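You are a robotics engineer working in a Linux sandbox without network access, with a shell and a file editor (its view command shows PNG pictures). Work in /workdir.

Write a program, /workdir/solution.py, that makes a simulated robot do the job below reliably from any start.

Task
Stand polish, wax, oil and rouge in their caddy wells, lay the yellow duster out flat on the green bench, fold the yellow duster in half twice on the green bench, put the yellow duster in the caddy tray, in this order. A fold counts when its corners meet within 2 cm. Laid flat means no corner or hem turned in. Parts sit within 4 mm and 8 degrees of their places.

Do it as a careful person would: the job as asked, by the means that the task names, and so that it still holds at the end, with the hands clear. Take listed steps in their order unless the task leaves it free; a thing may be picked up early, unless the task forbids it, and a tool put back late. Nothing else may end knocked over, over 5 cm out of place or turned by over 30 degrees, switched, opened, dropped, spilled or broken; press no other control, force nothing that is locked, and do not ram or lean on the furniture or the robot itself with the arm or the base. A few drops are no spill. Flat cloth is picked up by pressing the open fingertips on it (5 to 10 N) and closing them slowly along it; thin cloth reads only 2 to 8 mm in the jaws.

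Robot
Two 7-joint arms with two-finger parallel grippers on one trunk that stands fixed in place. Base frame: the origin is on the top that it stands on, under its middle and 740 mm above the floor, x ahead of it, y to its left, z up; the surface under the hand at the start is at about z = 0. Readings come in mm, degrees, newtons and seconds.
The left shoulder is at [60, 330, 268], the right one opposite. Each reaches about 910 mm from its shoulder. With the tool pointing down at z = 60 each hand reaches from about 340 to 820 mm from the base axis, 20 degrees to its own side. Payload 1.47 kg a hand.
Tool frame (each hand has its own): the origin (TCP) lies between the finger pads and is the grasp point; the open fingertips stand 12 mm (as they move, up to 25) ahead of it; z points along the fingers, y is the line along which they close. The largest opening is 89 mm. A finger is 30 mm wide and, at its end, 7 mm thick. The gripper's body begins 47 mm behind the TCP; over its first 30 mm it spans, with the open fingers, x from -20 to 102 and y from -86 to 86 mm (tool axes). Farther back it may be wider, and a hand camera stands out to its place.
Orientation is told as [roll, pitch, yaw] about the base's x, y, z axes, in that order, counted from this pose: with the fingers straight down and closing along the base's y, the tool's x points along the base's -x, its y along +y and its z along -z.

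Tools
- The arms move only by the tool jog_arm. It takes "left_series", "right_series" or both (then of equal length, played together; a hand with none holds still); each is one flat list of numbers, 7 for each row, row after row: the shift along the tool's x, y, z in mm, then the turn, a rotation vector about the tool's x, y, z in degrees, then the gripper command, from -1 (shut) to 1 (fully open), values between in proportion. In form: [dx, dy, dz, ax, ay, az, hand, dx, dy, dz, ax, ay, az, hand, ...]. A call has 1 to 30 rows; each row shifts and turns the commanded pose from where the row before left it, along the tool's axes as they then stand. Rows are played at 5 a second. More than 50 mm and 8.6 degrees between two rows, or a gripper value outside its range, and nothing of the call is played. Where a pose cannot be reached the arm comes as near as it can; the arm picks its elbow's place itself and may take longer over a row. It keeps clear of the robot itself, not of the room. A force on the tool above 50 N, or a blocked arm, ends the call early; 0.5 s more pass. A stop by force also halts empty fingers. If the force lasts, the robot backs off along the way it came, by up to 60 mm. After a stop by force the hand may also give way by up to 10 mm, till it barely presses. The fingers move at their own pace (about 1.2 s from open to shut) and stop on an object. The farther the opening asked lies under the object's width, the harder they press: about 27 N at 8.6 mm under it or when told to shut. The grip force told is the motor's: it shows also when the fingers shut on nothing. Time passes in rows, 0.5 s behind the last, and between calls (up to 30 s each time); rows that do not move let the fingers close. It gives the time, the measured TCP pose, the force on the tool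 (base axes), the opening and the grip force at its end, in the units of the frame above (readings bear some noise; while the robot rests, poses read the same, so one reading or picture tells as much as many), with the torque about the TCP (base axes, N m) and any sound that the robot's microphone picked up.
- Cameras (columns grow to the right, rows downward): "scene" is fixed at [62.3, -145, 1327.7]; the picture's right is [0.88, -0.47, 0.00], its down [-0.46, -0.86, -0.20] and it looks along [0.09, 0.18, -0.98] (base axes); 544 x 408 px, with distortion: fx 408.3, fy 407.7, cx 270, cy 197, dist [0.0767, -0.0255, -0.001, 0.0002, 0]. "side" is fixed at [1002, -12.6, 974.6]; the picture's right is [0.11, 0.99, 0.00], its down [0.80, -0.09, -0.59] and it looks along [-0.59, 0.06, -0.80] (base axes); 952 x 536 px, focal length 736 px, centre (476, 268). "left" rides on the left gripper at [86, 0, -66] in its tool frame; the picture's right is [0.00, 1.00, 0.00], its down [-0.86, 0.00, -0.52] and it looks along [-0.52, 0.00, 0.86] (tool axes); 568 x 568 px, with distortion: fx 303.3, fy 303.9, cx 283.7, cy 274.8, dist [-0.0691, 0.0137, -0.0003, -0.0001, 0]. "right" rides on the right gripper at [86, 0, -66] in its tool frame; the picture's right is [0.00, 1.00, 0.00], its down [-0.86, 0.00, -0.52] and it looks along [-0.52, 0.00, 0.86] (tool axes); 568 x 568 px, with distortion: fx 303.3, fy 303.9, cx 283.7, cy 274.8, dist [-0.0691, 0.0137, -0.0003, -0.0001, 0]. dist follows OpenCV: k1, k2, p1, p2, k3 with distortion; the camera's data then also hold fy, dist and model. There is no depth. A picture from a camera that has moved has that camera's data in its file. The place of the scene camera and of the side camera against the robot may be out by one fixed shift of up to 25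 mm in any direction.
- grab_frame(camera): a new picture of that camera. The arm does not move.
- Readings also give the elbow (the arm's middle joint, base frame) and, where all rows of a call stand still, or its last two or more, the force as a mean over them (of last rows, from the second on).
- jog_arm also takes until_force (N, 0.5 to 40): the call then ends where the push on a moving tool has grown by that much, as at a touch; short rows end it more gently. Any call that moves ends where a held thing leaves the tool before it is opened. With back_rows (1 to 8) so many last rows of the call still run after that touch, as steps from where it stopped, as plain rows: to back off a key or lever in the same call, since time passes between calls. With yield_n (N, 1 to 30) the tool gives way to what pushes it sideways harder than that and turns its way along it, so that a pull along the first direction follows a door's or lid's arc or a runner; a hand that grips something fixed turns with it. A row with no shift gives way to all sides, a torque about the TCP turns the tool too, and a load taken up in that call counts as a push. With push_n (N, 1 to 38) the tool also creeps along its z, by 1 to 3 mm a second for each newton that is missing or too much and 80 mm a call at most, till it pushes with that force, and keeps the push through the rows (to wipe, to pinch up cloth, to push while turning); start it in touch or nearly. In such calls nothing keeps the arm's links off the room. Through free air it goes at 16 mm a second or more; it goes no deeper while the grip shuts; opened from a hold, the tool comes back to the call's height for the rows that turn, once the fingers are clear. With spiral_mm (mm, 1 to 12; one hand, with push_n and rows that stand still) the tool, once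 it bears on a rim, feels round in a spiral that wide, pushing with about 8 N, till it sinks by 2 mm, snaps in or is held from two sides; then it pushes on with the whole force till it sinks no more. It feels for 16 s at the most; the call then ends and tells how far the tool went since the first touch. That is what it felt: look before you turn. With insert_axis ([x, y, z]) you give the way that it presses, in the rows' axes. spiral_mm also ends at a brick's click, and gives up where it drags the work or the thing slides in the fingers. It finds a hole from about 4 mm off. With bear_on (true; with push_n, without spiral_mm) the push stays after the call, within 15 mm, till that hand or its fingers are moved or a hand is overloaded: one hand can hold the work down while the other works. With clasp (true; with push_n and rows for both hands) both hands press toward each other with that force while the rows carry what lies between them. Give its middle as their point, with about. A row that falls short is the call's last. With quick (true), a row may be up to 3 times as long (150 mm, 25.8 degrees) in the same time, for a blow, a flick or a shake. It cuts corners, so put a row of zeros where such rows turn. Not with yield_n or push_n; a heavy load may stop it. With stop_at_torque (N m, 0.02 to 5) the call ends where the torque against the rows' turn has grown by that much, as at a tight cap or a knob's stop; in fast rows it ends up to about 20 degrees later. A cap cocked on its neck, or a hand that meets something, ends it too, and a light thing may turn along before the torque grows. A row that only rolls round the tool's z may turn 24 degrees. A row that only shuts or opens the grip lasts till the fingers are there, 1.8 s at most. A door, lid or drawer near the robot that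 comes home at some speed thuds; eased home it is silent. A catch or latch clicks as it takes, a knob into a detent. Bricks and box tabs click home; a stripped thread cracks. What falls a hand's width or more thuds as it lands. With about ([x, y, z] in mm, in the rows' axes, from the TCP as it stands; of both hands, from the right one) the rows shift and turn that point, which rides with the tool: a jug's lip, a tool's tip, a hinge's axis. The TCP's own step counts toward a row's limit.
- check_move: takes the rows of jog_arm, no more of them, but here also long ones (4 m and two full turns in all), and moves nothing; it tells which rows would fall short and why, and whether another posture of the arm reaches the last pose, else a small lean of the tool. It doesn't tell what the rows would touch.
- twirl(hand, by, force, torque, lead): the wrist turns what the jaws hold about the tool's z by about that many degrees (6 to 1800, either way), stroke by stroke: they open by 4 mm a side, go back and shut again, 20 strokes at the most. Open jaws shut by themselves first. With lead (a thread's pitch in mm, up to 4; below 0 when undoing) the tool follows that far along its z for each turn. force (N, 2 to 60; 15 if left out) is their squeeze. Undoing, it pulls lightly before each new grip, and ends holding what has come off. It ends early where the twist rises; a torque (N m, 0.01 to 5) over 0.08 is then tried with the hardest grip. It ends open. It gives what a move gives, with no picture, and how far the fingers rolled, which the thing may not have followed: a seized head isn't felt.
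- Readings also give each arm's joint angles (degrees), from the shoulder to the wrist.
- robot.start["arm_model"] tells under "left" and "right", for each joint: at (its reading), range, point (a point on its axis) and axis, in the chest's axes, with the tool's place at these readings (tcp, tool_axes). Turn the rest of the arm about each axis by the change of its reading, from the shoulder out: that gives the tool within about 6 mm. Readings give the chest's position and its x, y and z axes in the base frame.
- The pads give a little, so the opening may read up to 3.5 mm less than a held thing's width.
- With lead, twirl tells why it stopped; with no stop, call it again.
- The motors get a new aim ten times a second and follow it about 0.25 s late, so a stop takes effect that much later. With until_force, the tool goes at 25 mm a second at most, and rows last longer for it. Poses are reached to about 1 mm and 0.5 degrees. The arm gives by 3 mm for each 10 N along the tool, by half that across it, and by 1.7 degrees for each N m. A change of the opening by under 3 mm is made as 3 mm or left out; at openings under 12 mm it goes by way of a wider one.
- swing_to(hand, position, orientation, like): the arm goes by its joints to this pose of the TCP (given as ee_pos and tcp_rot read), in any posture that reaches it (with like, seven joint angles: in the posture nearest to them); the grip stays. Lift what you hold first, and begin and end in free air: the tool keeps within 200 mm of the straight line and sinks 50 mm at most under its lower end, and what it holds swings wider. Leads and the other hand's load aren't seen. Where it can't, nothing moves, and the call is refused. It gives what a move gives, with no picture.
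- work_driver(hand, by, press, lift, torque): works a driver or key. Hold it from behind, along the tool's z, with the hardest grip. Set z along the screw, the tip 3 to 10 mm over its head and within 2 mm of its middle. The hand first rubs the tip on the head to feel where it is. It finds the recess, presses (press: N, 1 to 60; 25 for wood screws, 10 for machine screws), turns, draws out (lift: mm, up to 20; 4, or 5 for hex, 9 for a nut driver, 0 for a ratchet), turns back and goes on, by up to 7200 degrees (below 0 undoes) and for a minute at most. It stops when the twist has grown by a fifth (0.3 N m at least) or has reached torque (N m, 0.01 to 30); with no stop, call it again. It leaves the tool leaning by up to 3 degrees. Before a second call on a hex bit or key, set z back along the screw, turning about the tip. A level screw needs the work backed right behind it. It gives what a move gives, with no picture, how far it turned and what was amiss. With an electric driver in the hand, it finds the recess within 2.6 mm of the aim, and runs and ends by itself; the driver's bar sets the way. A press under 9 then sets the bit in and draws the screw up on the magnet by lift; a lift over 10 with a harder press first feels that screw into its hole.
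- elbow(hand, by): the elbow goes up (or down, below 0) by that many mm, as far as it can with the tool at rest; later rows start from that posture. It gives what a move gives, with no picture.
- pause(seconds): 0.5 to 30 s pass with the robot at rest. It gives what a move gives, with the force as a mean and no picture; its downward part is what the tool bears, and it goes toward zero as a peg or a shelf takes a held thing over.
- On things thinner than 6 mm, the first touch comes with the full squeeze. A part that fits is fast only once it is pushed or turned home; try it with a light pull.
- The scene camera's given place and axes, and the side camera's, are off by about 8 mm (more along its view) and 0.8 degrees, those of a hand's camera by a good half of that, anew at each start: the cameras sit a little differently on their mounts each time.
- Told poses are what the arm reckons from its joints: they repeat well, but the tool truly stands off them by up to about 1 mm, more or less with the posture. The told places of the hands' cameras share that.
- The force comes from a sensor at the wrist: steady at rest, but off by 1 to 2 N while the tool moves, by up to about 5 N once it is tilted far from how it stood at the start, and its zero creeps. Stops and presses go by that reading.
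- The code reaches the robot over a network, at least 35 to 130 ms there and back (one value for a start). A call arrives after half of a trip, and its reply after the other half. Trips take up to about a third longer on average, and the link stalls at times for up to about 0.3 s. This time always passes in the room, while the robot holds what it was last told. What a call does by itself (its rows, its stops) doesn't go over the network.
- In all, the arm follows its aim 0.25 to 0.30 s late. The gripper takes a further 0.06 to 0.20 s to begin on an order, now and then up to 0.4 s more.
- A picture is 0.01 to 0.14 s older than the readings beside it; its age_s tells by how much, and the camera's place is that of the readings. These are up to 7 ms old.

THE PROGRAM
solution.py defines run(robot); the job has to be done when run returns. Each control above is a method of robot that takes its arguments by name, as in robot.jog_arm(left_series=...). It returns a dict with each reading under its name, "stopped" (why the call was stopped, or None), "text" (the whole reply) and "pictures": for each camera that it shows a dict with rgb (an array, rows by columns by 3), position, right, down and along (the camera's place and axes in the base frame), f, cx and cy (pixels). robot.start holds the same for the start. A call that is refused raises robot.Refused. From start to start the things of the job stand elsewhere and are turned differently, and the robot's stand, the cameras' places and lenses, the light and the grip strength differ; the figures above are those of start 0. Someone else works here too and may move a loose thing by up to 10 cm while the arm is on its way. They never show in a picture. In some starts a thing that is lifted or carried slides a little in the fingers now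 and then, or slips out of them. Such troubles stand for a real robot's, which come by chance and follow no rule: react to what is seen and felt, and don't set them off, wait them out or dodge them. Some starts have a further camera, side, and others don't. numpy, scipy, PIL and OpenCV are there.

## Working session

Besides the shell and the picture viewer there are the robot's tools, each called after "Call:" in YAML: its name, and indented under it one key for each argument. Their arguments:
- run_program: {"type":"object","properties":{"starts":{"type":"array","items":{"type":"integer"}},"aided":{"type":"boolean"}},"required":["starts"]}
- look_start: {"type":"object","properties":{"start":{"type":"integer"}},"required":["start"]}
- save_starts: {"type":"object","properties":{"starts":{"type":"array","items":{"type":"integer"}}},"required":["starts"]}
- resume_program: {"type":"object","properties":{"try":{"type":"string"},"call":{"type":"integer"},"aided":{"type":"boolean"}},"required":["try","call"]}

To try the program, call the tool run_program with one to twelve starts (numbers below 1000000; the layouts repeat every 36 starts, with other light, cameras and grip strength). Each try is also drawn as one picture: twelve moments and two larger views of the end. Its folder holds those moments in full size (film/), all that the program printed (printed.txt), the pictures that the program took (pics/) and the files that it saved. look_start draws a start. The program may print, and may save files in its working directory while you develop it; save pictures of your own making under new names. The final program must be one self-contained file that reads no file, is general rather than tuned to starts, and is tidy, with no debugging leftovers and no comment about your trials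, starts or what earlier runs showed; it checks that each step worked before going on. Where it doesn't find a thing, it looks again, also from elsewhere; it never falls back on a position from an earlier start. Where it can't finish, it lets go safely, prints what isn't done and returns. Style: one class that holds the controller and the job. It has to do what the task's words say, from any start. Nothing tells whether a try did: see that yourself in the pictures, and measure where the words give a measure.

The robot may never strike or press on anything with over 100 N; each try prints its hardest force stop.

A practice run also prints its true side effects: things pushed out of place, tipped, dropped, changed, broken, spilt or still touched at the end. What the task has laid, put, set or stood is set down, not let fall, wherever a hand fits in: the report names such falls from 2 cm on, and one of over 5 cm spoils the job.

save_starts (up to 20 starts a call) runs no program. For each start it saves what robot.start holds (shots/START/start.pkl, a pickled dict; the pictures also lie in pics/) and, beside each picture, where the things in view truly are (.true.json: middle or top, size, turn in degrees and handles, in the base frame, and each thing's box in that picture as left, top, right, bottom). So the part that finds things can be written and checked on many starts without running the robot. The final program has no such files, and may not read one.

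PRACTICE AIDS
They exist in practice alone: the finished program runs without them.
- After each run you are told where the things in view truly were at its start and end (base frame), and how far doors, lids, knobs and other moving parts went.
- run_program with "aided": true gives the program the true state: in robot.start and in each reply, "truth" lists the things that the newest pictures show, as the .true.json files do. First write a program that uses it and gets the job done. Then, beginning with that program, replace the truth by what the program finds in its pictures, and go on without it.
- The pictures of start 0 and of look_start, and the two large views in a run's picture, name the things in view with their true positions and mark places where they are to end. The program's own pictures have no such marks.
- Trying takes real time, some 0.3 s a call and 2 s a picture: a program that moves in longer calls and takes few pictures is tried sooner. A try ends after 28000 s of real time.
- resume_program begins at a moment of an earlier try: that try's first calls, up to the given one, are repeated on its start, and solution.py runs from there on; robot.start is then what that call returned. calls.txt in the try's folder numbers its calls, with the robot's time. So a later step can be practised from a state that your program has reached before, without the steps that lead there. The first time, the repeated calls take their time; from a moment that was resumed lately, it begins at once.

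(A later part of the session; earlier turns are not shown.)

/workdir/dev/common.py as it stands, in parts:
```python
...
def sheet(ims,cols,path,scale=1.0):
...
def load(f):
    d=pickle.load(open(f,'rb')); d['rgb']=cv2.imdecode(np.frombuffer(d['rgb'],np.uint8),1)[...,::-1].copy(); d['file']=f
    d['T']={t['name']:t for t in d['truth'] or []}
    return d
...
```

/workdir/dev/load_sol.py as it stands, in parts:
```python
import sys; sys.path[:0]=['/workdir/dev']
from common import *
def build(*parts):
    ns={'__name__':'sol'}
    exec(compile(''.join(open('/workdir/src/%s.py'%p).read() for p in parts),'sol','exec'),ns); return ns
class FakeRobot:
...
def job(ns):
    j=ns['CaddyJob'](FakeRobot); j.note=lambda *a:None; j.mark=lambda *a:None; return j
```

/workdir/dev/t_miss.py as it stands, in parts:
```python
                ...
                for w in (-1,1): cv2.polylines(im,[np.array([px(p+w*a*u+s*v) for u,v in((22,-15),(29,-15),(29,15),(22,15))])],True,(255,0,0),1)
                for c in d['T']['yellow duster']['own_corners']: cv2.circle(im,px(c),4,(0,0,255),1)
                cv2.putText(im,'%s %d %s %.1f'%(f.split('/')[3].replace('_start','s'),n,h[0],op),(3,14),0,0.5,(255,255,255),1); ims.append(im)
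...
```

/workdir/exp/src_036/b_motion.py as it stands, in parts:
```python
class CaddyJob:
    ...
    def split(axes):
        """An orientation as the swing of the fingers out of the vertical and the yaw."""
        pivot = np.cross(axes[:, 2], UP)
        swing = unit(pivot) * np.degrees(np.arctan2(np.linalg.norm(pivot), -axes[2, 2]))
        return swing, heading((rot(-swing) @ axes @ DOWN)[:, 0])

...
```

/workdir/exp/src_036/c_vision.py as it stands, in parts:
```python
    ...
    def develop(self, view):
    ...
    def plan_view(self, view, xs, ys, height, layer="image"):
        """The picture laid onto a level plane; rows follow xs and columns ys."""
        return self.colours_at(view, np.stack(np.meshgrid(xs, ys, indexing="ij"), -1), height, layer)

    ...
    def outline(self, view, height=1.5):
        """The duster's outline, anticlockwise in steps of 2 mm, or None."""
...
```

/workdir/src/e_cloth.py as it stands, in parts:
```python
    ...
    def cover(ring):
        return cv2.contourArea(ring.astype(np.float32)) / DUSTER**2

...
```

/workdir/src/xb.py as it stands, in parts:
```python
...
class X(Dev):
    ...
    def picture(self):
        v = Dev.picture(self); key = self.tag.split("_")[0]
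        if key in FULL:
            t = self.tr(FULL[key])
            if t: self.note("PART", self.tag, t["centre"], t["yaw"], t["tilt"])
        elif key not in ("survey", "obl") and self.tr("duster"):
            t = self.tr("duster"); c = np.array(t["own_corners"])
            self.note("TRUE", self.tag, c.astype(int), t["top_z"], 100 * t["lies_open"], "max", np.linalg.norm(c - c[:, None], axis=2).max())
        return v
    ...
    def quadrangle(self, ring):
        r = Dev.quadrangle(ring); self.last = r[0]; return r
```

View /workdir/viz/o.png

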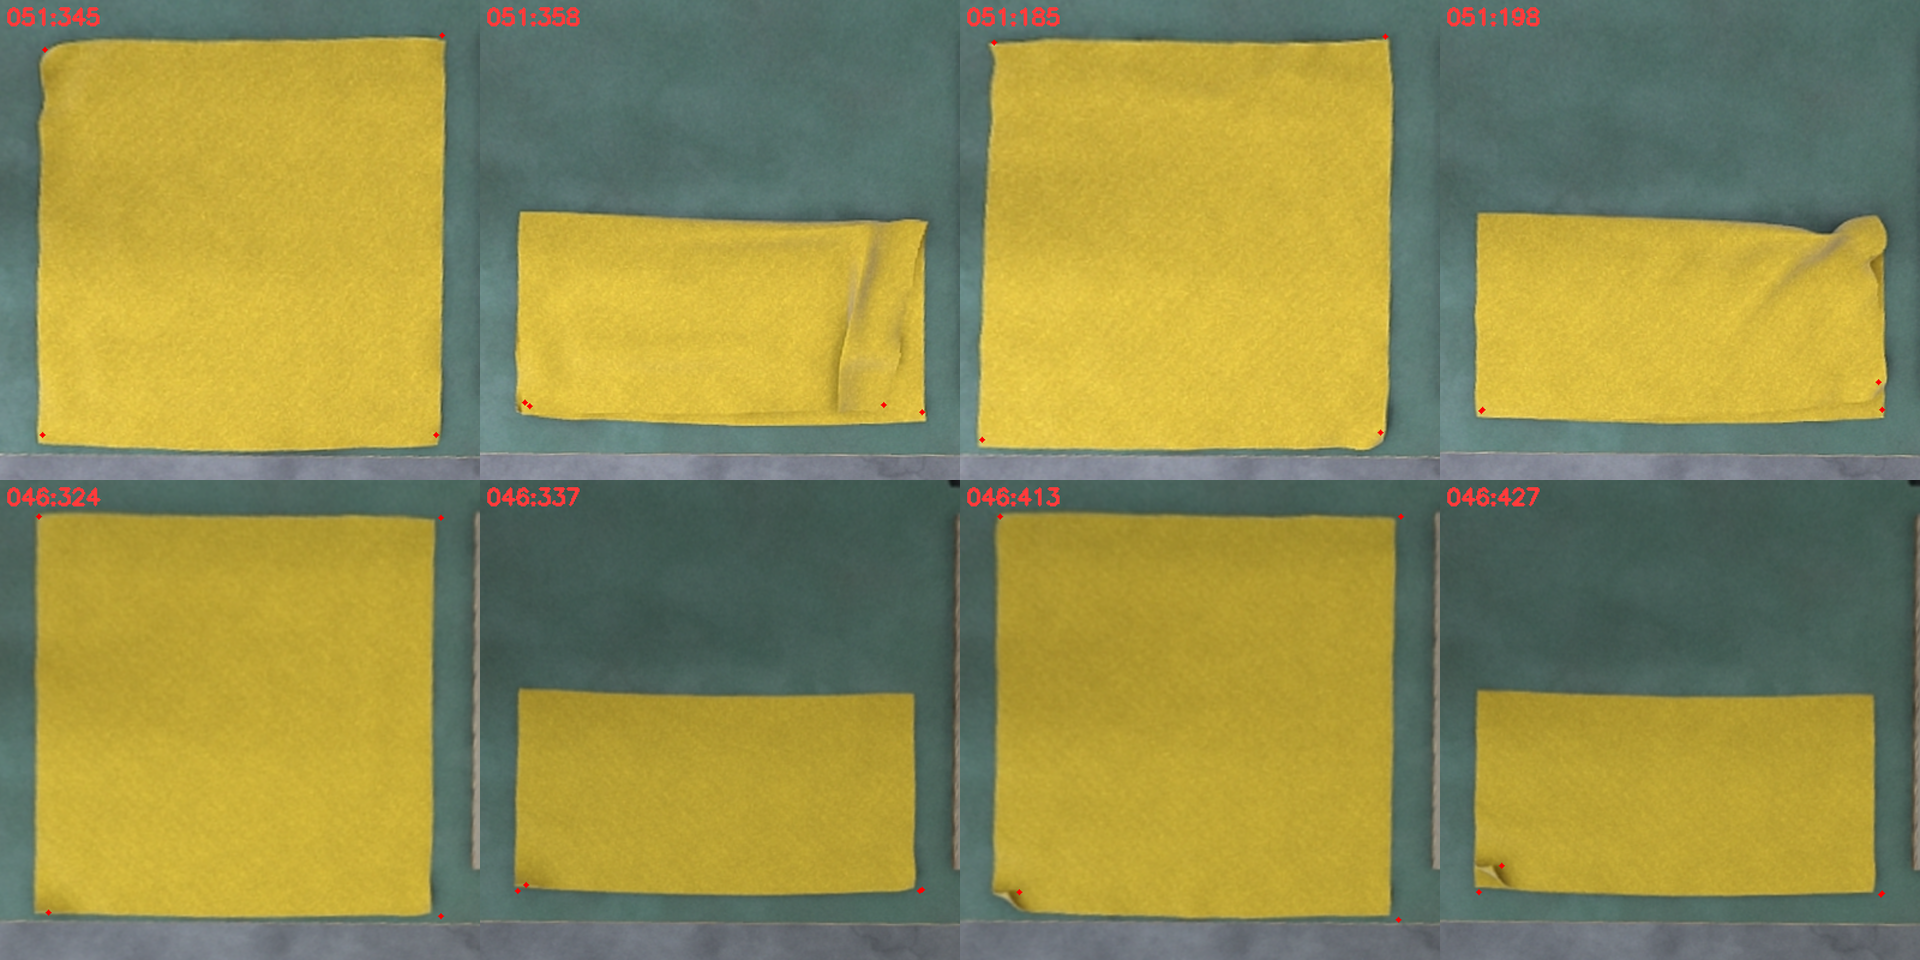

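```bash
cd /workdir; cat dev/load_sol.py; cat > dev/rough.py <<'EOF'
import sys; sys.path.insert(0,'/workdir/dev')
from common import *
S={}
exec(''.join(open('/workdir/src/%s.py'%p).read() for p in 'a_head b_motion c_vision c2_parts d_parts e_cloth'.split()),S)
class R: start={}
def job(d):
    j=S['CaddyJob'](R); j.mount=d['mount']; j.note=lambda *a:None; return j
out=[]
for run in sys.argv[1:]:
  for f in sorted(glob.glob('/workdir/runs/%s_start*/p*_left_*.pkl'%run)):
    tag=f.split('_left_')[1][:-4]
    if tag not in('look','hauled','fold1','fold2','stowed'): continue
    d=load(f); t=d['T'].get('yellow duster')
    if not t or (tag in('look','hauled') and t['lies_open']<0.96): continue
    j=job(d); v=j.develop(dict(d,opening=88)); h=dict(fold1=4,fold2=8,stowed=22).get(tag,1.5)
    ring=j.outline(v,h)
    if ring is None: continue
    q,blunt,wavy=j.quadrangle(ring); c=np.array(t['own_corners'])
    D=np.linalg.norm(c-c[:,None],axis=2)
    if tag=='fold1': err=np.sort(D,1)[:,1].max()
    elif tag in('fold2','stowed'): err=D.max()
    else: err=max(c[:,2].max(), 333-min(D[k,k-1] for k in range(4)))
    lo=ring.min(0)-12; hi=ring.max(0)+12
    xs,ys=np.arange(lo[0],hi[0]),np.arange(lo[1],hi[1])
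    out.append(dict(f=f.split('/')[3].replace('_start','s')+':'+str(d['n']),tag=tag,err=err,top=t['top_z'],blunt=blunt,wavy=wavy,cover=j.cover(ring),ring=ring-lo,q=q-lo,c=c-[*lo,0],im=j.plan_view(v,xs,ys,h).astype(np.float16)))
pickle.dump(out,open('/workdir/exp/rough.pkl','wb')); print(len(out))
EOF
time python3 dev/rough.py '02[0-9]' '03?' '04?'
```

```text
import sys; sys.path[:0]=['/workdir/dev']
from common import *
def build(*parts):
    ns={'__name__':'sol'}
    exec(compile(''.join(open('/workdir/src/%s.py'%p).read() for p in parts),'sol','exec'),ns); return ns
class FakeRobot:
    start=start(0)
    class Refused(Exception): pass
def view(d):
    d['image']=cv2.GaussianBlur(d['rgb'].astype(np.float32),(0,0),0.7); return d
def job(ns):
    j=ns['CaddyJob'](FakeRobot); j.note=lambda *a:None; j.mark=lambda *a:None; return j
286
real	0m34.705s
user	0m30.363s
sys	0m3.224s
```

```bash
cd /workdir; cat > dev/rough2.py <<'EOF'
import sys; sys.path.insert(0,'/workdir/dev')
from common import *
O=pickle.load(open('/workdir/exp/rough.pkl','rb'))
def rough(o):
    im=o['im'].astype(np.float32); L=np.log(im[...,:2].sum(-1)+1)
    m=cv2.fillPoly(np.zeros(L.shape,np.uint8),[np.rint(o['ring'][:,::-1]).astype(np.int32)],1)
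    m=cv2.erode(m,np.ones((9,9),np.uint8)).astype(np.float32)
    b=lambda s: cv2.GaussianBlur(L*m,(0,0),s)/(cv2.GaussianBlur(m,(0,0),s)+1e-6)
    return np.abs(b(1.5)-b(8))*m
for tags in (('look','hauled'),('fold1',),('fold2','stowed')):
    R=[o for o in O if o['tag'] in tags and o['blunt']<14 and o['wavy']<13 and (o['cover']>1 or tags[0]!='look')]
    for o in R: o['r']=rough(o); o['v']=100*np.sort(o['r'].ravel())[-30]
    R.sort(key=lambda o:o['v'])
    print(tags,len(R)); print(' '.join('%s=%.0f(e%.0f,t%.0f)'%(o['f'],o['v'],o['err'],o['top']) for o in R))
    if tags[0]==sys.argv[1]:
        ims=[]
        for o in R[-int(sys.argv[2]):]:
            im=np.ascontiguousarray(np.clip(o['im'],0,255).astype(np.uint8)); cv2.putText(im,'%s %.0f e%.0f'%(o['f'],o['v'],o['err']),(20,im.shape[0]//2),0,0.55,(0,0,160),1); ims.append(im)
        sheet(ims,6,'/workdir/viz/o.png',0.85)
EOF
python3 dev/rough2.py look 24
```

```text
('look', 'hauled') 106
041s36:262=2(e1,t7) 025s13:170=2(e4,t6) 021s42:429=3(e4,t7) 041s49:172=3(e3,t5) 021s48:290=3(e17,t10) 021s48:350=3(e17,t8) 022s27:260=3(e3,t7) 021s42:579=3(e4,t7) 021s48:329=3(e15,t7) 021s42:408=3(e9,t7) 021s42:536=3(e3,t6) 022s8:174=3(e12,t12) 021s58:501=3(e17,t11) 021s42:558=3(e4,t7) 021s42:301=3(e3,t10) 025s7:322=3(e6,t6) 022s8:263=3(e8,t8) 021s58:323=3(e12,t12) 021s48:548=3(e16,t7) 021s48:590=3(e17,t8) 021s41:221=3(e11,t11) 021s42:475=3(e16,t16) 022s0:196=3(e17,t17) 021s48:420=3(e16,t8) 021s40:615=3(e9,t10) 021s50:660=3(e13,t11) 025s3:211=3(e12,t12) 041s41:295=3(e12,t9) 021s66:385=3(e3,t7) 041s38:166=3(e5,t7) 021s50:682=3(e18,t7) 021s40:593=3(e7,t11) 021s70:200=3(e4,t6) 021s50:703=3(e18,t6) 021s48:569=3(e16,t7) 025s1:221=3(e3,t9) 021s41:266=3(e5,t10) 021s50:639=3(e12,t11) 022s0:157=3(e4,t9) 021s48:632=3(e13,t13) 041s43:321=3(e6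,t8) 041s51:185=3(e10,t10) 021s65:194=3(e10,t10) 021s50:617=3(e15,t6) 021s40:570=4(e12,t12) 041s45:376=4(e8,t8) 021s50:747=4(e17,t6) 021s65:386=4(e11,t11) 025s14:266=4(e11,t11) 041s41:316=4(e10,t10) 021s44:253=4(e8,t8) 041s45:284=4(e9,t9) 022s27:201=4(e18,t11) 022s14:378=4(e5,t11) 021s66:574=4(e9,t9) 022s12:223=4(e6,t7) 041s37:219=4(e8,t13) 041s37:398=4(e10,t10) 021s50:725=4(e12,t11) 021s50:574=4(e13,t13) 041s50:463=4(e6,t6) 022s27:209=4(e17,t11) 041s38:144=4(e13,t9) 025s19:358=4(e28,t13) 021s50:552=4(e13,t13) 021s50:596=4(e14,t6) 021s41:242=4(e12,t12) 021s65:407=4(e11,t11) 025s11:308=4(e14,t14) 021s65:186=4(e10,t10) 021s41:186=4(e5,t10) 041s36:155=4(e8,t13) 021s66:363=4(e6,t9) 021s50:529=5(e10,t11) 041s38:136=5(e21,t9) 022s2:262=5(e8,t13) 041s37:227=5(e7,t14) 021s42:497=5(e16,t16) 025s10:307=5(e13,t13) 022s5:215=5(e12,t12) 021s48:395=5(e14,t14) 022s6:260=5(e9,t8) 025s19:394=5(e19,t19) 022s6:252=5(e10,t10) 041s47:199=5(e7,t9) 021s48:226=5(e18,t18) 041s46:324=5(e17,t17) 020s18:2=5(e13,t13) 021s65:344=6(e13,t13) 025s16:237=6(e8,t8) 041s51:345=6(e12,t11) 022s17:279=6(e7,t12) 025s19:349=6(e32,t14) 022s17:287=6(e7,t12) 025s4:252=7(e8,t14) 021s58:479=8(e20,t15) 025s15:253=8(e23,t13) 041s46:265=9(e9,t13) 021s50:386=12(e21,t21) 021s50:364=12(e22,t22) 021s66:551=13(e14,t15) 041s46:413=13(e19,t15) 021s58:564=14(e19,t19) 021s42:279=14(e21,t21) 021s42:261=15(e21,t21) 021s58:556=15(e19,t19)
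('fold1',) 60
025s13:184=2(e4,t8) 041s36:276=3(e2,t11) 022s8:276=3(e3,t6) 041s38:179=3(e6,t8) 025s19:407=3(e6,t13) 022s0:209=3(e9,t9) 021s41:280=3(e5,t12) 022s8:188=3(e9,t9) 025s1:234=3(e6,t13) 021s66:399=3(e6,t14) 021s65:421=3(e9,t15) 041s47:213=3(e5,t8) 041s45:298=3(e8,t10) 021s44:267=3(e6,t11) 025s16:250=3(e7,t9) 041s45:390=3(e8,t9) 022s12:237=3(e6,t11) 041s43:334=3(e3,t9) 041s50:477=3(e3,t7) 025s4:265=3(e7,t10) 021s70:214=4(e8,t16) 021s58:335=4(e31,t21) 041s49:186=4(e3,t9) 022s6:274=4(e3,t10) 025s3:224=4(e7,t24) 041s37:411=4(e7,t10) 041s36:169=4(e9,t14) 041s47:239=4(e18,t17) 022s27:274=5(e11,t11) 025s11:321=5(e10,t16) 041s37:241=5(e10,t15) 025s14:280=5(e7,t9) 041s37:424=5(e19,t16) 041s45:311=5(e8,t10) 041s37:437=5(e20,t16) 021s65:208=5(e14,t17) 041s47:252=5(e15,t16) 041s46:337=5(e17,t19) 041s49:212=6(e12,t14) 025s10:321=6(e4,t8) 025s7:335=6(e6,t15) 022s17:301=7(e11,t13) 041s49:199=7(e11,t18) 021s42:315=8(e10,t29) 022s5:228=9(e17,t13) 021s50:400=9(e24,t21) 022s2:277=10(e14,t17) 021s66:588=10(e37,t21) 041s43:347=11(e20,t17) 041s47:226=11(e16,t18) 041s51:358=11(e33,t18) 041s37:450=11(e24,t19) 041s51:371=12(e31,t20) 041s51:384=13(e31,t20) 021s42:593=14(e35,t22) 040s13:13=15(e3,t21) 041s51:397=15(e28,t19) 021s58:578=17(e31,t21) 041s45:324=22(e7,t22) 041s46:427=23(e31,t17)
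('fold2', 'stowed') 34
037s13:19=3(e11,t17) 021s58:592=4(e57,t23) 042s13:22=4(e14,t18) 021s65:434=4(e40,t27) 041s45:408=5(e9,t19) 038s13:19=5(e22,t17) 021s41:295=5(e14,t18) 022s5:244=6(e36,t30) 021s66:604=6(e70,t37) 041s38:222=6(e24,t38) 025s3:243=6(e15,t22) 025s11:339=6(e13,t18) 041s45:433=7(e10,t27) 021s65:448=7(e96,t45) 041s37:284=7(e25,t31) 041s36:294=9(e33,t20) 041s36:319=9(e34,t35) 035s3:25=9(e31,t46) 025s3:261=10(e30,t51) 021s66:413=11(e32,t21) 041s38:197=11(e25,t27) 022s27:291=12(e27,t18) 021s44:296=12(e62,t43) 027s13:38=13(e52,t43) 022s8:293=14(e21,t21) 036s3:25=16(e9,t32) 041s37:259=17(e23,t19) 025s11:357=21(e50,t49) 021s44:281=21(e20,t24) 021s50:415=21(e36,t32) 030s13:16=23(e145,t36) 029s13:17=23(e27,t28) 021s65:221=24(e38,t40) 029s13:34=25(e57,t40)
```

View /workdir/viz/o.png

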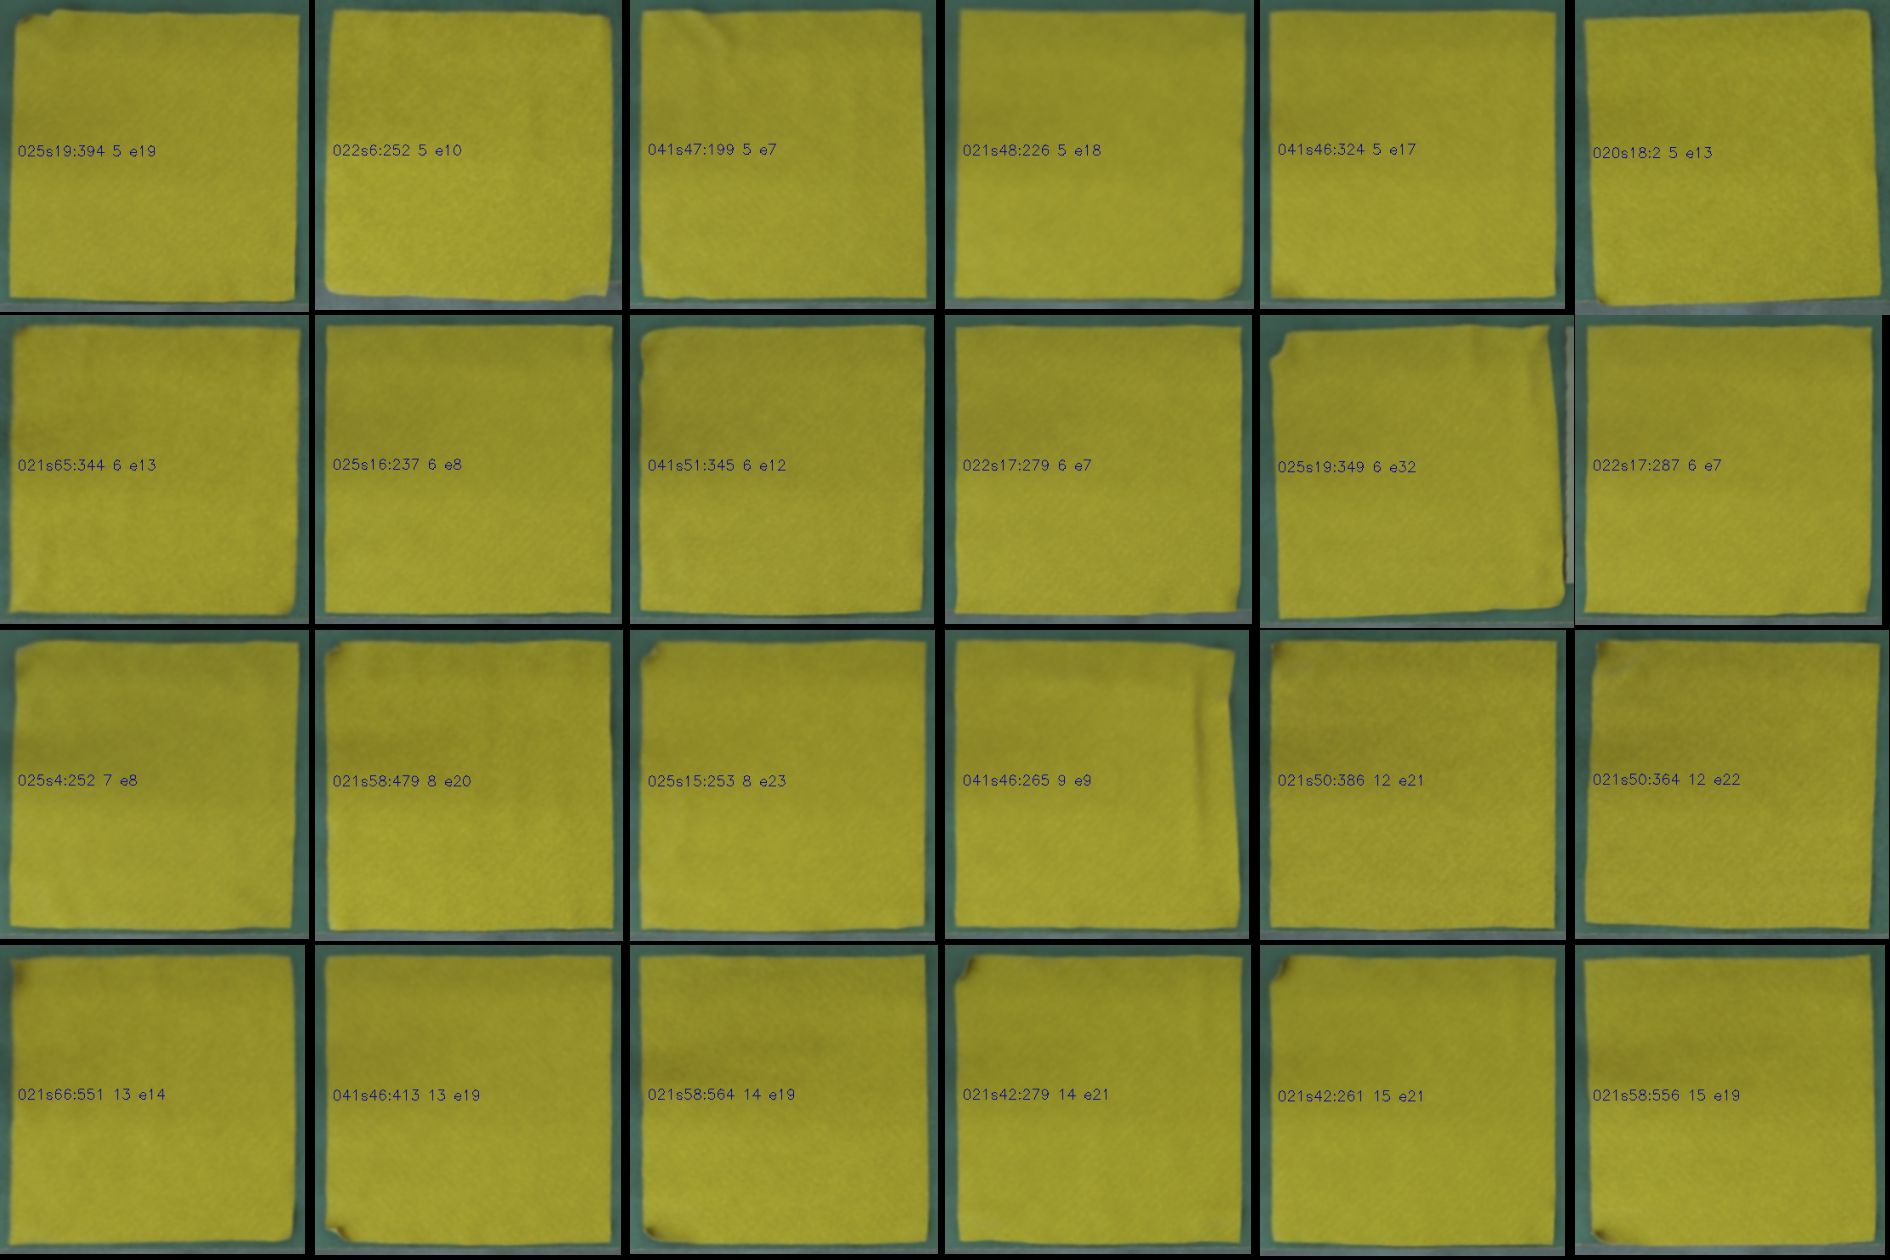

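```bash
cd /workdir; sed -n '/^\[231 /,/^\[306 /p' runs/041_start38/log.txt | grep -vE "tips|flat\?" | cut -c1-260 | head -50; grep -E "^(24[6-9]|250|28[2-9]|29[0-9]|30[0-2]) " runs/041_start38/moves.txt | python3 -c "
import sys,re
for l in sys.stdin:
    m=re.findall(r'\((\[.*?\]), (\[.*?\]), (\[.*?\]), ([\d.]+), (\[.*?\])\)',l); print(l[:50].split('(')[0],*[(x[0],x[1]) for x in m])" | tr -d "'"
```

```text
[231 509s 1329r] TRUE look [[347, 286, 15], [338, 294, 15], [336, 286, 16], [354, 277, 18]] 38.0 26.0 max 23.5
[232 510s 1330r] draw out left [493.9, 286.1]
[239 527s 1407r] pinched [['left', [496.7, 286.2, 42.2], [-0.9, -0.1, 8.8], 6.8]]
[240 529s 1415r] lifted [2.4]
[246 545s 1476r] TRUE look [[334, -79, 1], [453, 4, 1], [366, 57, 1], [305, -145, 1]] 39.0 37.0 max 211.0
[247 546s 1478r] pair 0.8 {'left': [368.2, 63.5], 'right': [350.0, -138.8]} {'left': 180, 'right': 0} width 44.0
[248 548s 1482r] HITCH the left hand fell short
[253 555s 1493r] TRUE look [[334, -79, 1], [453, 4, 1], [366, 57, 1], [305, -145, 1]] 39.0 37.0 max 211.0
[254 557s 1495r] pair 0.5 {'left': [459.5, 39.1], 'right': [375.0, -195.8]} {'left': 180, 'right': 0} width 52.0
[255 560s 1501r] HITCH the left hand fell short
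[260 567s 1516r] TRUE look [[334, -79, 1], [453, 4, 1], [366, 57, 1], [305, -145, 1]] 39.0 37.0 max 211.0
[261 568s 1517r] pair 0.2 {'left': [466.7, 35.0], 'right': [343.6, -155.7]} {'left': 180, 'right': 0} width 52.0
[262 571s 1521r] HITCH the left hand fell short
[267 578s 1531r] TRUE look [[334, -79, 1], [453, 4, 1], [366, 57, 1], [305, -145, 1]] 39.0 37.0 max 211.0
[268 579s 1533r] pair -0.2 {'left': [366.3, 65.5], 'right': [350.2, -138.6]} {'left': 180, 'right': 0} width 44.0
[269 582s 1537r] HITCH the left hand fell short
[274 590s 1550r] TRUE look [[334, -79, 1], [453, 4, 1], [366, 57, 1], [305, -145, 1]] 39.0 37.0 max 211.0
[275 591s 1553r] pair -0.6 {'left': [365.4, 54.9], 'right': [382.3, -200.4]} {'left': 180, 'right': 0} width 52.0
[276 594s 1558r] HITCH the left hand fell short
[281 602s 1572r] TRUE look [[334, -79, 1], [453, 4, 1], [366, 57, 1], [305, -145, 1]] 39.0 37.0 max 211.0
[282 603s 1575r] draw out right [333.9, -149.0]
[289 618s 1624r] pinched [['right', [336.5, -147.9, 26.6], [1.3, -0.4, 9.1], 2.7]]
[290 619s 1632r] lifted [2.7]
[291 623s 1663r] HITCH the right hand fell short
[298 638s 1741r] TRUE look [[321, -225, 3], [402, -331, 2], [373, -222, 19], [374, -261, 13]] 41.0 27.0 max 133.4
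[299 639s 1742r] pair 0.3 {'left': [456.0, -236.6], 'right': [340.4, -366.4]} {'left': 180, 'right': 0} width 52.0
[300 642s 1748r] HITCH stopped in row 12 (left hand): the arm was blocked (arm near the other arm); the commanded pose is now the measured one
[305 650s 1760r] TRUE look [[321, -225, 3], [402, -331, 2], [373, -222, 19], [374, -261, 13]] 41.0 27.0 max 133.4
247 545.9 elbow None  ([333.7, 3.5, 479.0], [167.0, 28.5, -136.6, 96.9, 21.8, 88.3, 32.4]) ([369.9, -430.1, 260.2], [65.6, 6.3, -88.8, 111.2, -173.2, -68.8, 154.3])
248 548.1 jog_arm None  ([354.5, 40.1, 263.9], [144.9, 46.4, -118.6, 126.4, 42.8, 77.3, 62.6]) ([357.9, -261.8, 183.8], [78.0, 74.3, -112.7, 133.1, -117.0, -94.6, 175.4])
249 550.7 jog_arm None  ([354.3, 39.8, 264.3], [145.0, 46.4, -118.6, 126.4, 42.8, 77.3, 62.6]) ([357.5, -262.3, 183.7], [78.0, 74.2, -112.7, 133.3, -117.0, -94.5, 175.3])
250 551.5 jog_arm None  ([354.3, 39.8, 264.3], [145.0, 46.4, -118.6, 126.4, 42.8, 77.3, 62.6]) ([357.5, -262.3, 183.7], [78.0, 74.2, -112.7, 133.3, -117.0, -94.5, 175.3])
282 603.0 elbow None  ([333.5, 3.7, 478.7], [174.2, 25.7, -140.2, 97.3, 18.0, 87.0, 35.7]) ([369.5, -429.3, 259.7], [66.1, 10.3, -92.5, 111.6, -168.9, -69.3, 149.5])
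283 605.8 jog_arm None  ([368.5, 330.7, 299.7], [139.2, 40.3, -150.3, 134.7, 19.0, 82.0, -19.8]) ([369.4, -429.3, 259.7], [65.8, 10.5, -92.3, 111.5, -168.8, -69.4, 149.4])
284 608.8 jog_arm None  ([368.6, 330.2, 300.0], [139.2, 40.4, -150.2, 134.7, 19.0, 82.0, -19.8]) ([334.1, -149.9, 129.7], [95.6, 23.3, -75.3, 125.1, -151.6, -52.1, 99.4])
285 610.4 elbow None  ([368.8, 330.0, 300.0], [139.2, 40.4, -150.2, 134.7, 19.0, 82.0, -19.8]) ([335.0, -149.3, 129.6], [62.8, 10.6, -32.9, 123.2, -172.5, -48.0, 121.7])
286 611.7 jog_arm None  ([368.8, 330.1, 300.0], [139.2, 40.4, -150.2, 134.7, 19.0, 82.0, -19.8]) ([333.1, -149.7, 48.3], [55.0, 19.9, -26.2, 126.8, -165.6, -36.1, 114.8])
287 613.5 jog_arm None  ([368.8, 330.1, 300.0], [139.2, 40.4, -150.2, 134.7, 19.0, 82.0, -19.8]) ([334.3, -148.7, 27.2], [55.6, 23.3, -27.9, 127.1, -160.8, -33.5, 109.9])
288 614.7 jog_arm None  ([368.7, 330.1, 300.1], [139.2, 40.4, -150.2, 134.7, 19.0, 82.0, -19.8]) ([334.8, -148.7, 25.1], [55.3, 23.4, -27.7, 127.3, -160.4, -32.9, 109.4])
289 618.3 jog_arm None  ([368.8, 330.1, 300.1], [139.2, 40.4, -150.2, 134.7, 19.0, 82.0, -19.8]) ([336.5, -147.9, 26.6], [55.9, 23.3, -28.2, 127.1, -160.6, -33.0, 109.8])
290 619.1 jog_arm None  ([368.8, 330.1, 300.0], [139.2, 40.4, -150.2, 134.7, 19.0, 82.0, -19.8]) ([334.7, -148.0, 57.0], [59.8, 19.6, -31.5, 126.4, -164.0, -37.6, 113.4])
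291 623.1 jog_arm None  ([368.8, 329.9, 300.0], [139.2, 40.4, -150.2, 134.7, 19.0, 82.0, -19.8]) ([385.2, -273.8, 417.9], [58.4, 5.5, -54.2, 81.5, -175.3, -94.9, 168.7])
292 625.2 jog_arm None  ([368.7, 330.1, 300.0], [139.2, 40.5, -150.2, 134.8, 19.0, 82.0, -19.8]) ([386.3, -274.0, 149.2], [76.4, 26.8, -83.2, 123.9, -147.4, -56.9, 138.7])
293 630.2 jog_arm None  ([368.8, 330.1, 300.0], [139.2, 40.4, -150.2, 134.7, 19.0, 82.0, -19.8]) ([387.2, -273.3, 41.8], [58.8, 33.3, -63.5, 130.2, -133.8, -43.4, 126.4])
294 632.6 jog_arm None  ([368.8, 330.0, 299.8], [139.2, 40.4, -150.2, 134.8, 19.0, 82.0, -19.8]) ([387.1, -273.2, 41.9], [59.5, 33.1, -63.9, 130.5, -133.9, -42.9, 126.8])
295 634.2 jog_arm None  ([368.8, 330.0, 299.8], [139.2, 40.4, -150.2, 134.7, 19.0, 82.0, -19.8]) ([386.9, -274.2, 169.7], [79.4, 26.2, -87.1, 122.3, -148.7, -59.9, 139.9])
296 636.8 jog_arm None  ([333.6, 3.9, 479.6], [142.2, 42.9, -131.3, 94.6, 39.7, 98.6, 19.2]) ([370.3, -429.0, 261.0], [64.2, 19.6, -98.2, 112.3, -159.4, -71.5, 138.9])
297 638.1 elbow None  ([333.4, 4.6, 478.9], [164.9, 29.3, -135.9, 96.7, 23.1, 89.1, 31.6]) ([370.3, -428.8, 260.8], [64.3, 19.7, -98.2, 112.4, -159.4, -71.5, 138.9])
299 639.2 elbow None  ([333.3, 4.5, 479.2], [164.8, 29.4, -135.9, 96.7, 23.2, 89.1, 31.6]) ([370.4, -428.7, 260.8], [65.8, 14.9, -95.8, 111.8, -164.1, -70.2, 144.4])
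300 642.2 jog_arm stopped in row 12  ([401.1, -132.3, 283.8], [111.0, 34.8, -76.7, 90.0, 34.9, 76.2, 59.1]) ([352.9, -393.6, 187.8], [58.1, 62.4, -110.5, 132.2, -124.0, -85.0, 175.8])
301 645.0 jog_arm None  ([402.4, -131.2, 284.9], [111.0, 34.7, -76.9, 90.0, 34.8, 76.2, 59.1]) ([352.9, -393.5, 187.8], [58.1, 62.4, -110.5, 132.2, -124.0, -85.0, 175.8])
302 645.8 jog_arm None  ([402.4, -131.2, 284.9], [111.0, 34.7, -76.9, 89.9, 34.8, 76.2, 59.1]) ([352.9, -393.5, 187.7], [58.1, 62.4, -110.5, 132.2, -124.0, -85.0, 175.8])
```

```bash
cd /workdir; cat > dev/posture.py <<'EOF'
import sys,glob,re,ast,numpy as np
for run in sys.argv[1:]:
  for f in sorted(glob.glob('/workdir/runs/%s_start*/moves.txt'%run)):
    bad={0:False,1:False}; out=[]; prev=None
    for l in open(f):
        m=re.findall(r'\((\[.*?\]), (\[.*?\]), (\[.*?\]), ([\d.]+), (\[.*?\])\)',l)[-2:]
        P=[(ast.literal_eval(x[0][x[0].rfind('['):]),ast.literal_eval(x[1])) for x in m]
        for h,(p,q) in enumerate(P):
            b=abs(q[4])>110 or q[5]<-5 or abs(q[2])>95
            if b and not bad[h]: out.append('\n   %s %s in %s %s  from %s %s'%(l.split()[0],'LR'[h],np.round(p).astype(int),np.round(q).astype(int),np.round(prev[h][0]).astype(int),np.round(prev[h][1]).astype(int)))
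            if bad[h] and not b: out.append(' ->ok%s@%s'%('LR'[h],l.split()[0]))
            bad[h]=b
        prev=P
    print(f.split('/')[3],*out[:8])
EOF
python3 dev/posture.py 041 | cut -c1-200
```

```text
041_start36 
   286 R in [623 -90 200] [ 142  -30 -116  112  -20   31  -62]  from [480 -91 204] [111 -23 -84 127  -4  45 -61]  ->okR@289 
   313 L in [347 292 174] [ 136   44 -115  146   11   69  134]  from [375 312  55] [ 41   3 -22 148 -34  52 176]  ->okL@338 
   340 L in [335   6 478] [ 154   35 -133   97   30   92   26]  from [ 398 -201  150] [ 93  48 -54  79  39  72  37]  ->okL@365
041_start37 
   251 R in [623 -91 199] [ 145  -27 -121  112  -14   30  -66]  from [480 -92 206] [107 -15 -81 127   7  45 -70]  ->okR@254 
   278 L in [345 288 174] [ 148   31 -124  146   -3   68  148]  from [374 311  54] [ 55   4 -36 148 -32  51 175]  ->okL@303 
   305 L in [333   6 479] [ 155   36 -133   97   31   92   26]  from [ 398 -202  150] [ 93  49 -55  78  40  74  36]  ->okL@308
041_start38 
   189 R in [622 -92 200] [ 134  -42 -104  110  -42   38  -48]  from [481 -92 205] [115 -42 -83 126 -29  51 -43] 
   216 L in [347 289 174] [ 146   32 -123  146   -2   68  147]  from [374 310  55] [ 58   4 -38 147 -32  51 176]  ->okL@242 
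   244 L in [334   4 479] [ 154   36 -132   96   31   92   25]  from [ 396 -201  148] [ 94  48 -55  79  40  73  36]  ->okL@300 
   303 L in [332   4 478] [ 155   35 -133   97   30   92   27]  from [ 402 -131  285] [111  35 -77  90  35  76  59]  ->okL@307 
   310 L in [332   3 480] [ 155   35 -133   96   30   92   27]  from [ 402 -130  282] [112  35 -78  91  35  76  60]
041_start41
041_start43
041_start45 
   400 R in [624 -93 200] [ 145  -26 -121  113  -12   30  -67]  from [481 -93 205] [108 -16 -83 127   6  46 -70]  ->okR@403 
   427 L in [342 286 174] [ 146   31 -123  145   -1   70  150]  from [369 308  54] [ 72   5 -52 147 -28  51 175]
041_start46
041_start47 
   264 R in [411 -90  39] [  54   11  -13  143  115    7 -165]  from [622 -90 199] [  54   18  -37  110   43   38 -104]  ->okR@265 
   266 L in [502  44 112] [ 147  -29 -113  126  -47   35  119]  from [401  47 130] [115 -11 -72 142 -46  34 169]  ->okL@277
041_start49
041_start50 
   487 R in [ 624 -143  200] [ 128  -36 -106  114  -31   35  -60]  from [ 480 -142  204] [103 -36 -80 129 -20  50 -56]  ->okR@490
041_start51 
   409 R in [410 -90  37] [  59   12  -18  143  115    8 -165]  from [622 -89 200] [  56   19  -39  110   45   39 -105]  ->okR@410 
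   411 L in [502  43 111] [ 146  -31 -112  125  -49   36  120]  from [401  50 130] [114 -12 -71 142 -47  35 170]
041_start52
```

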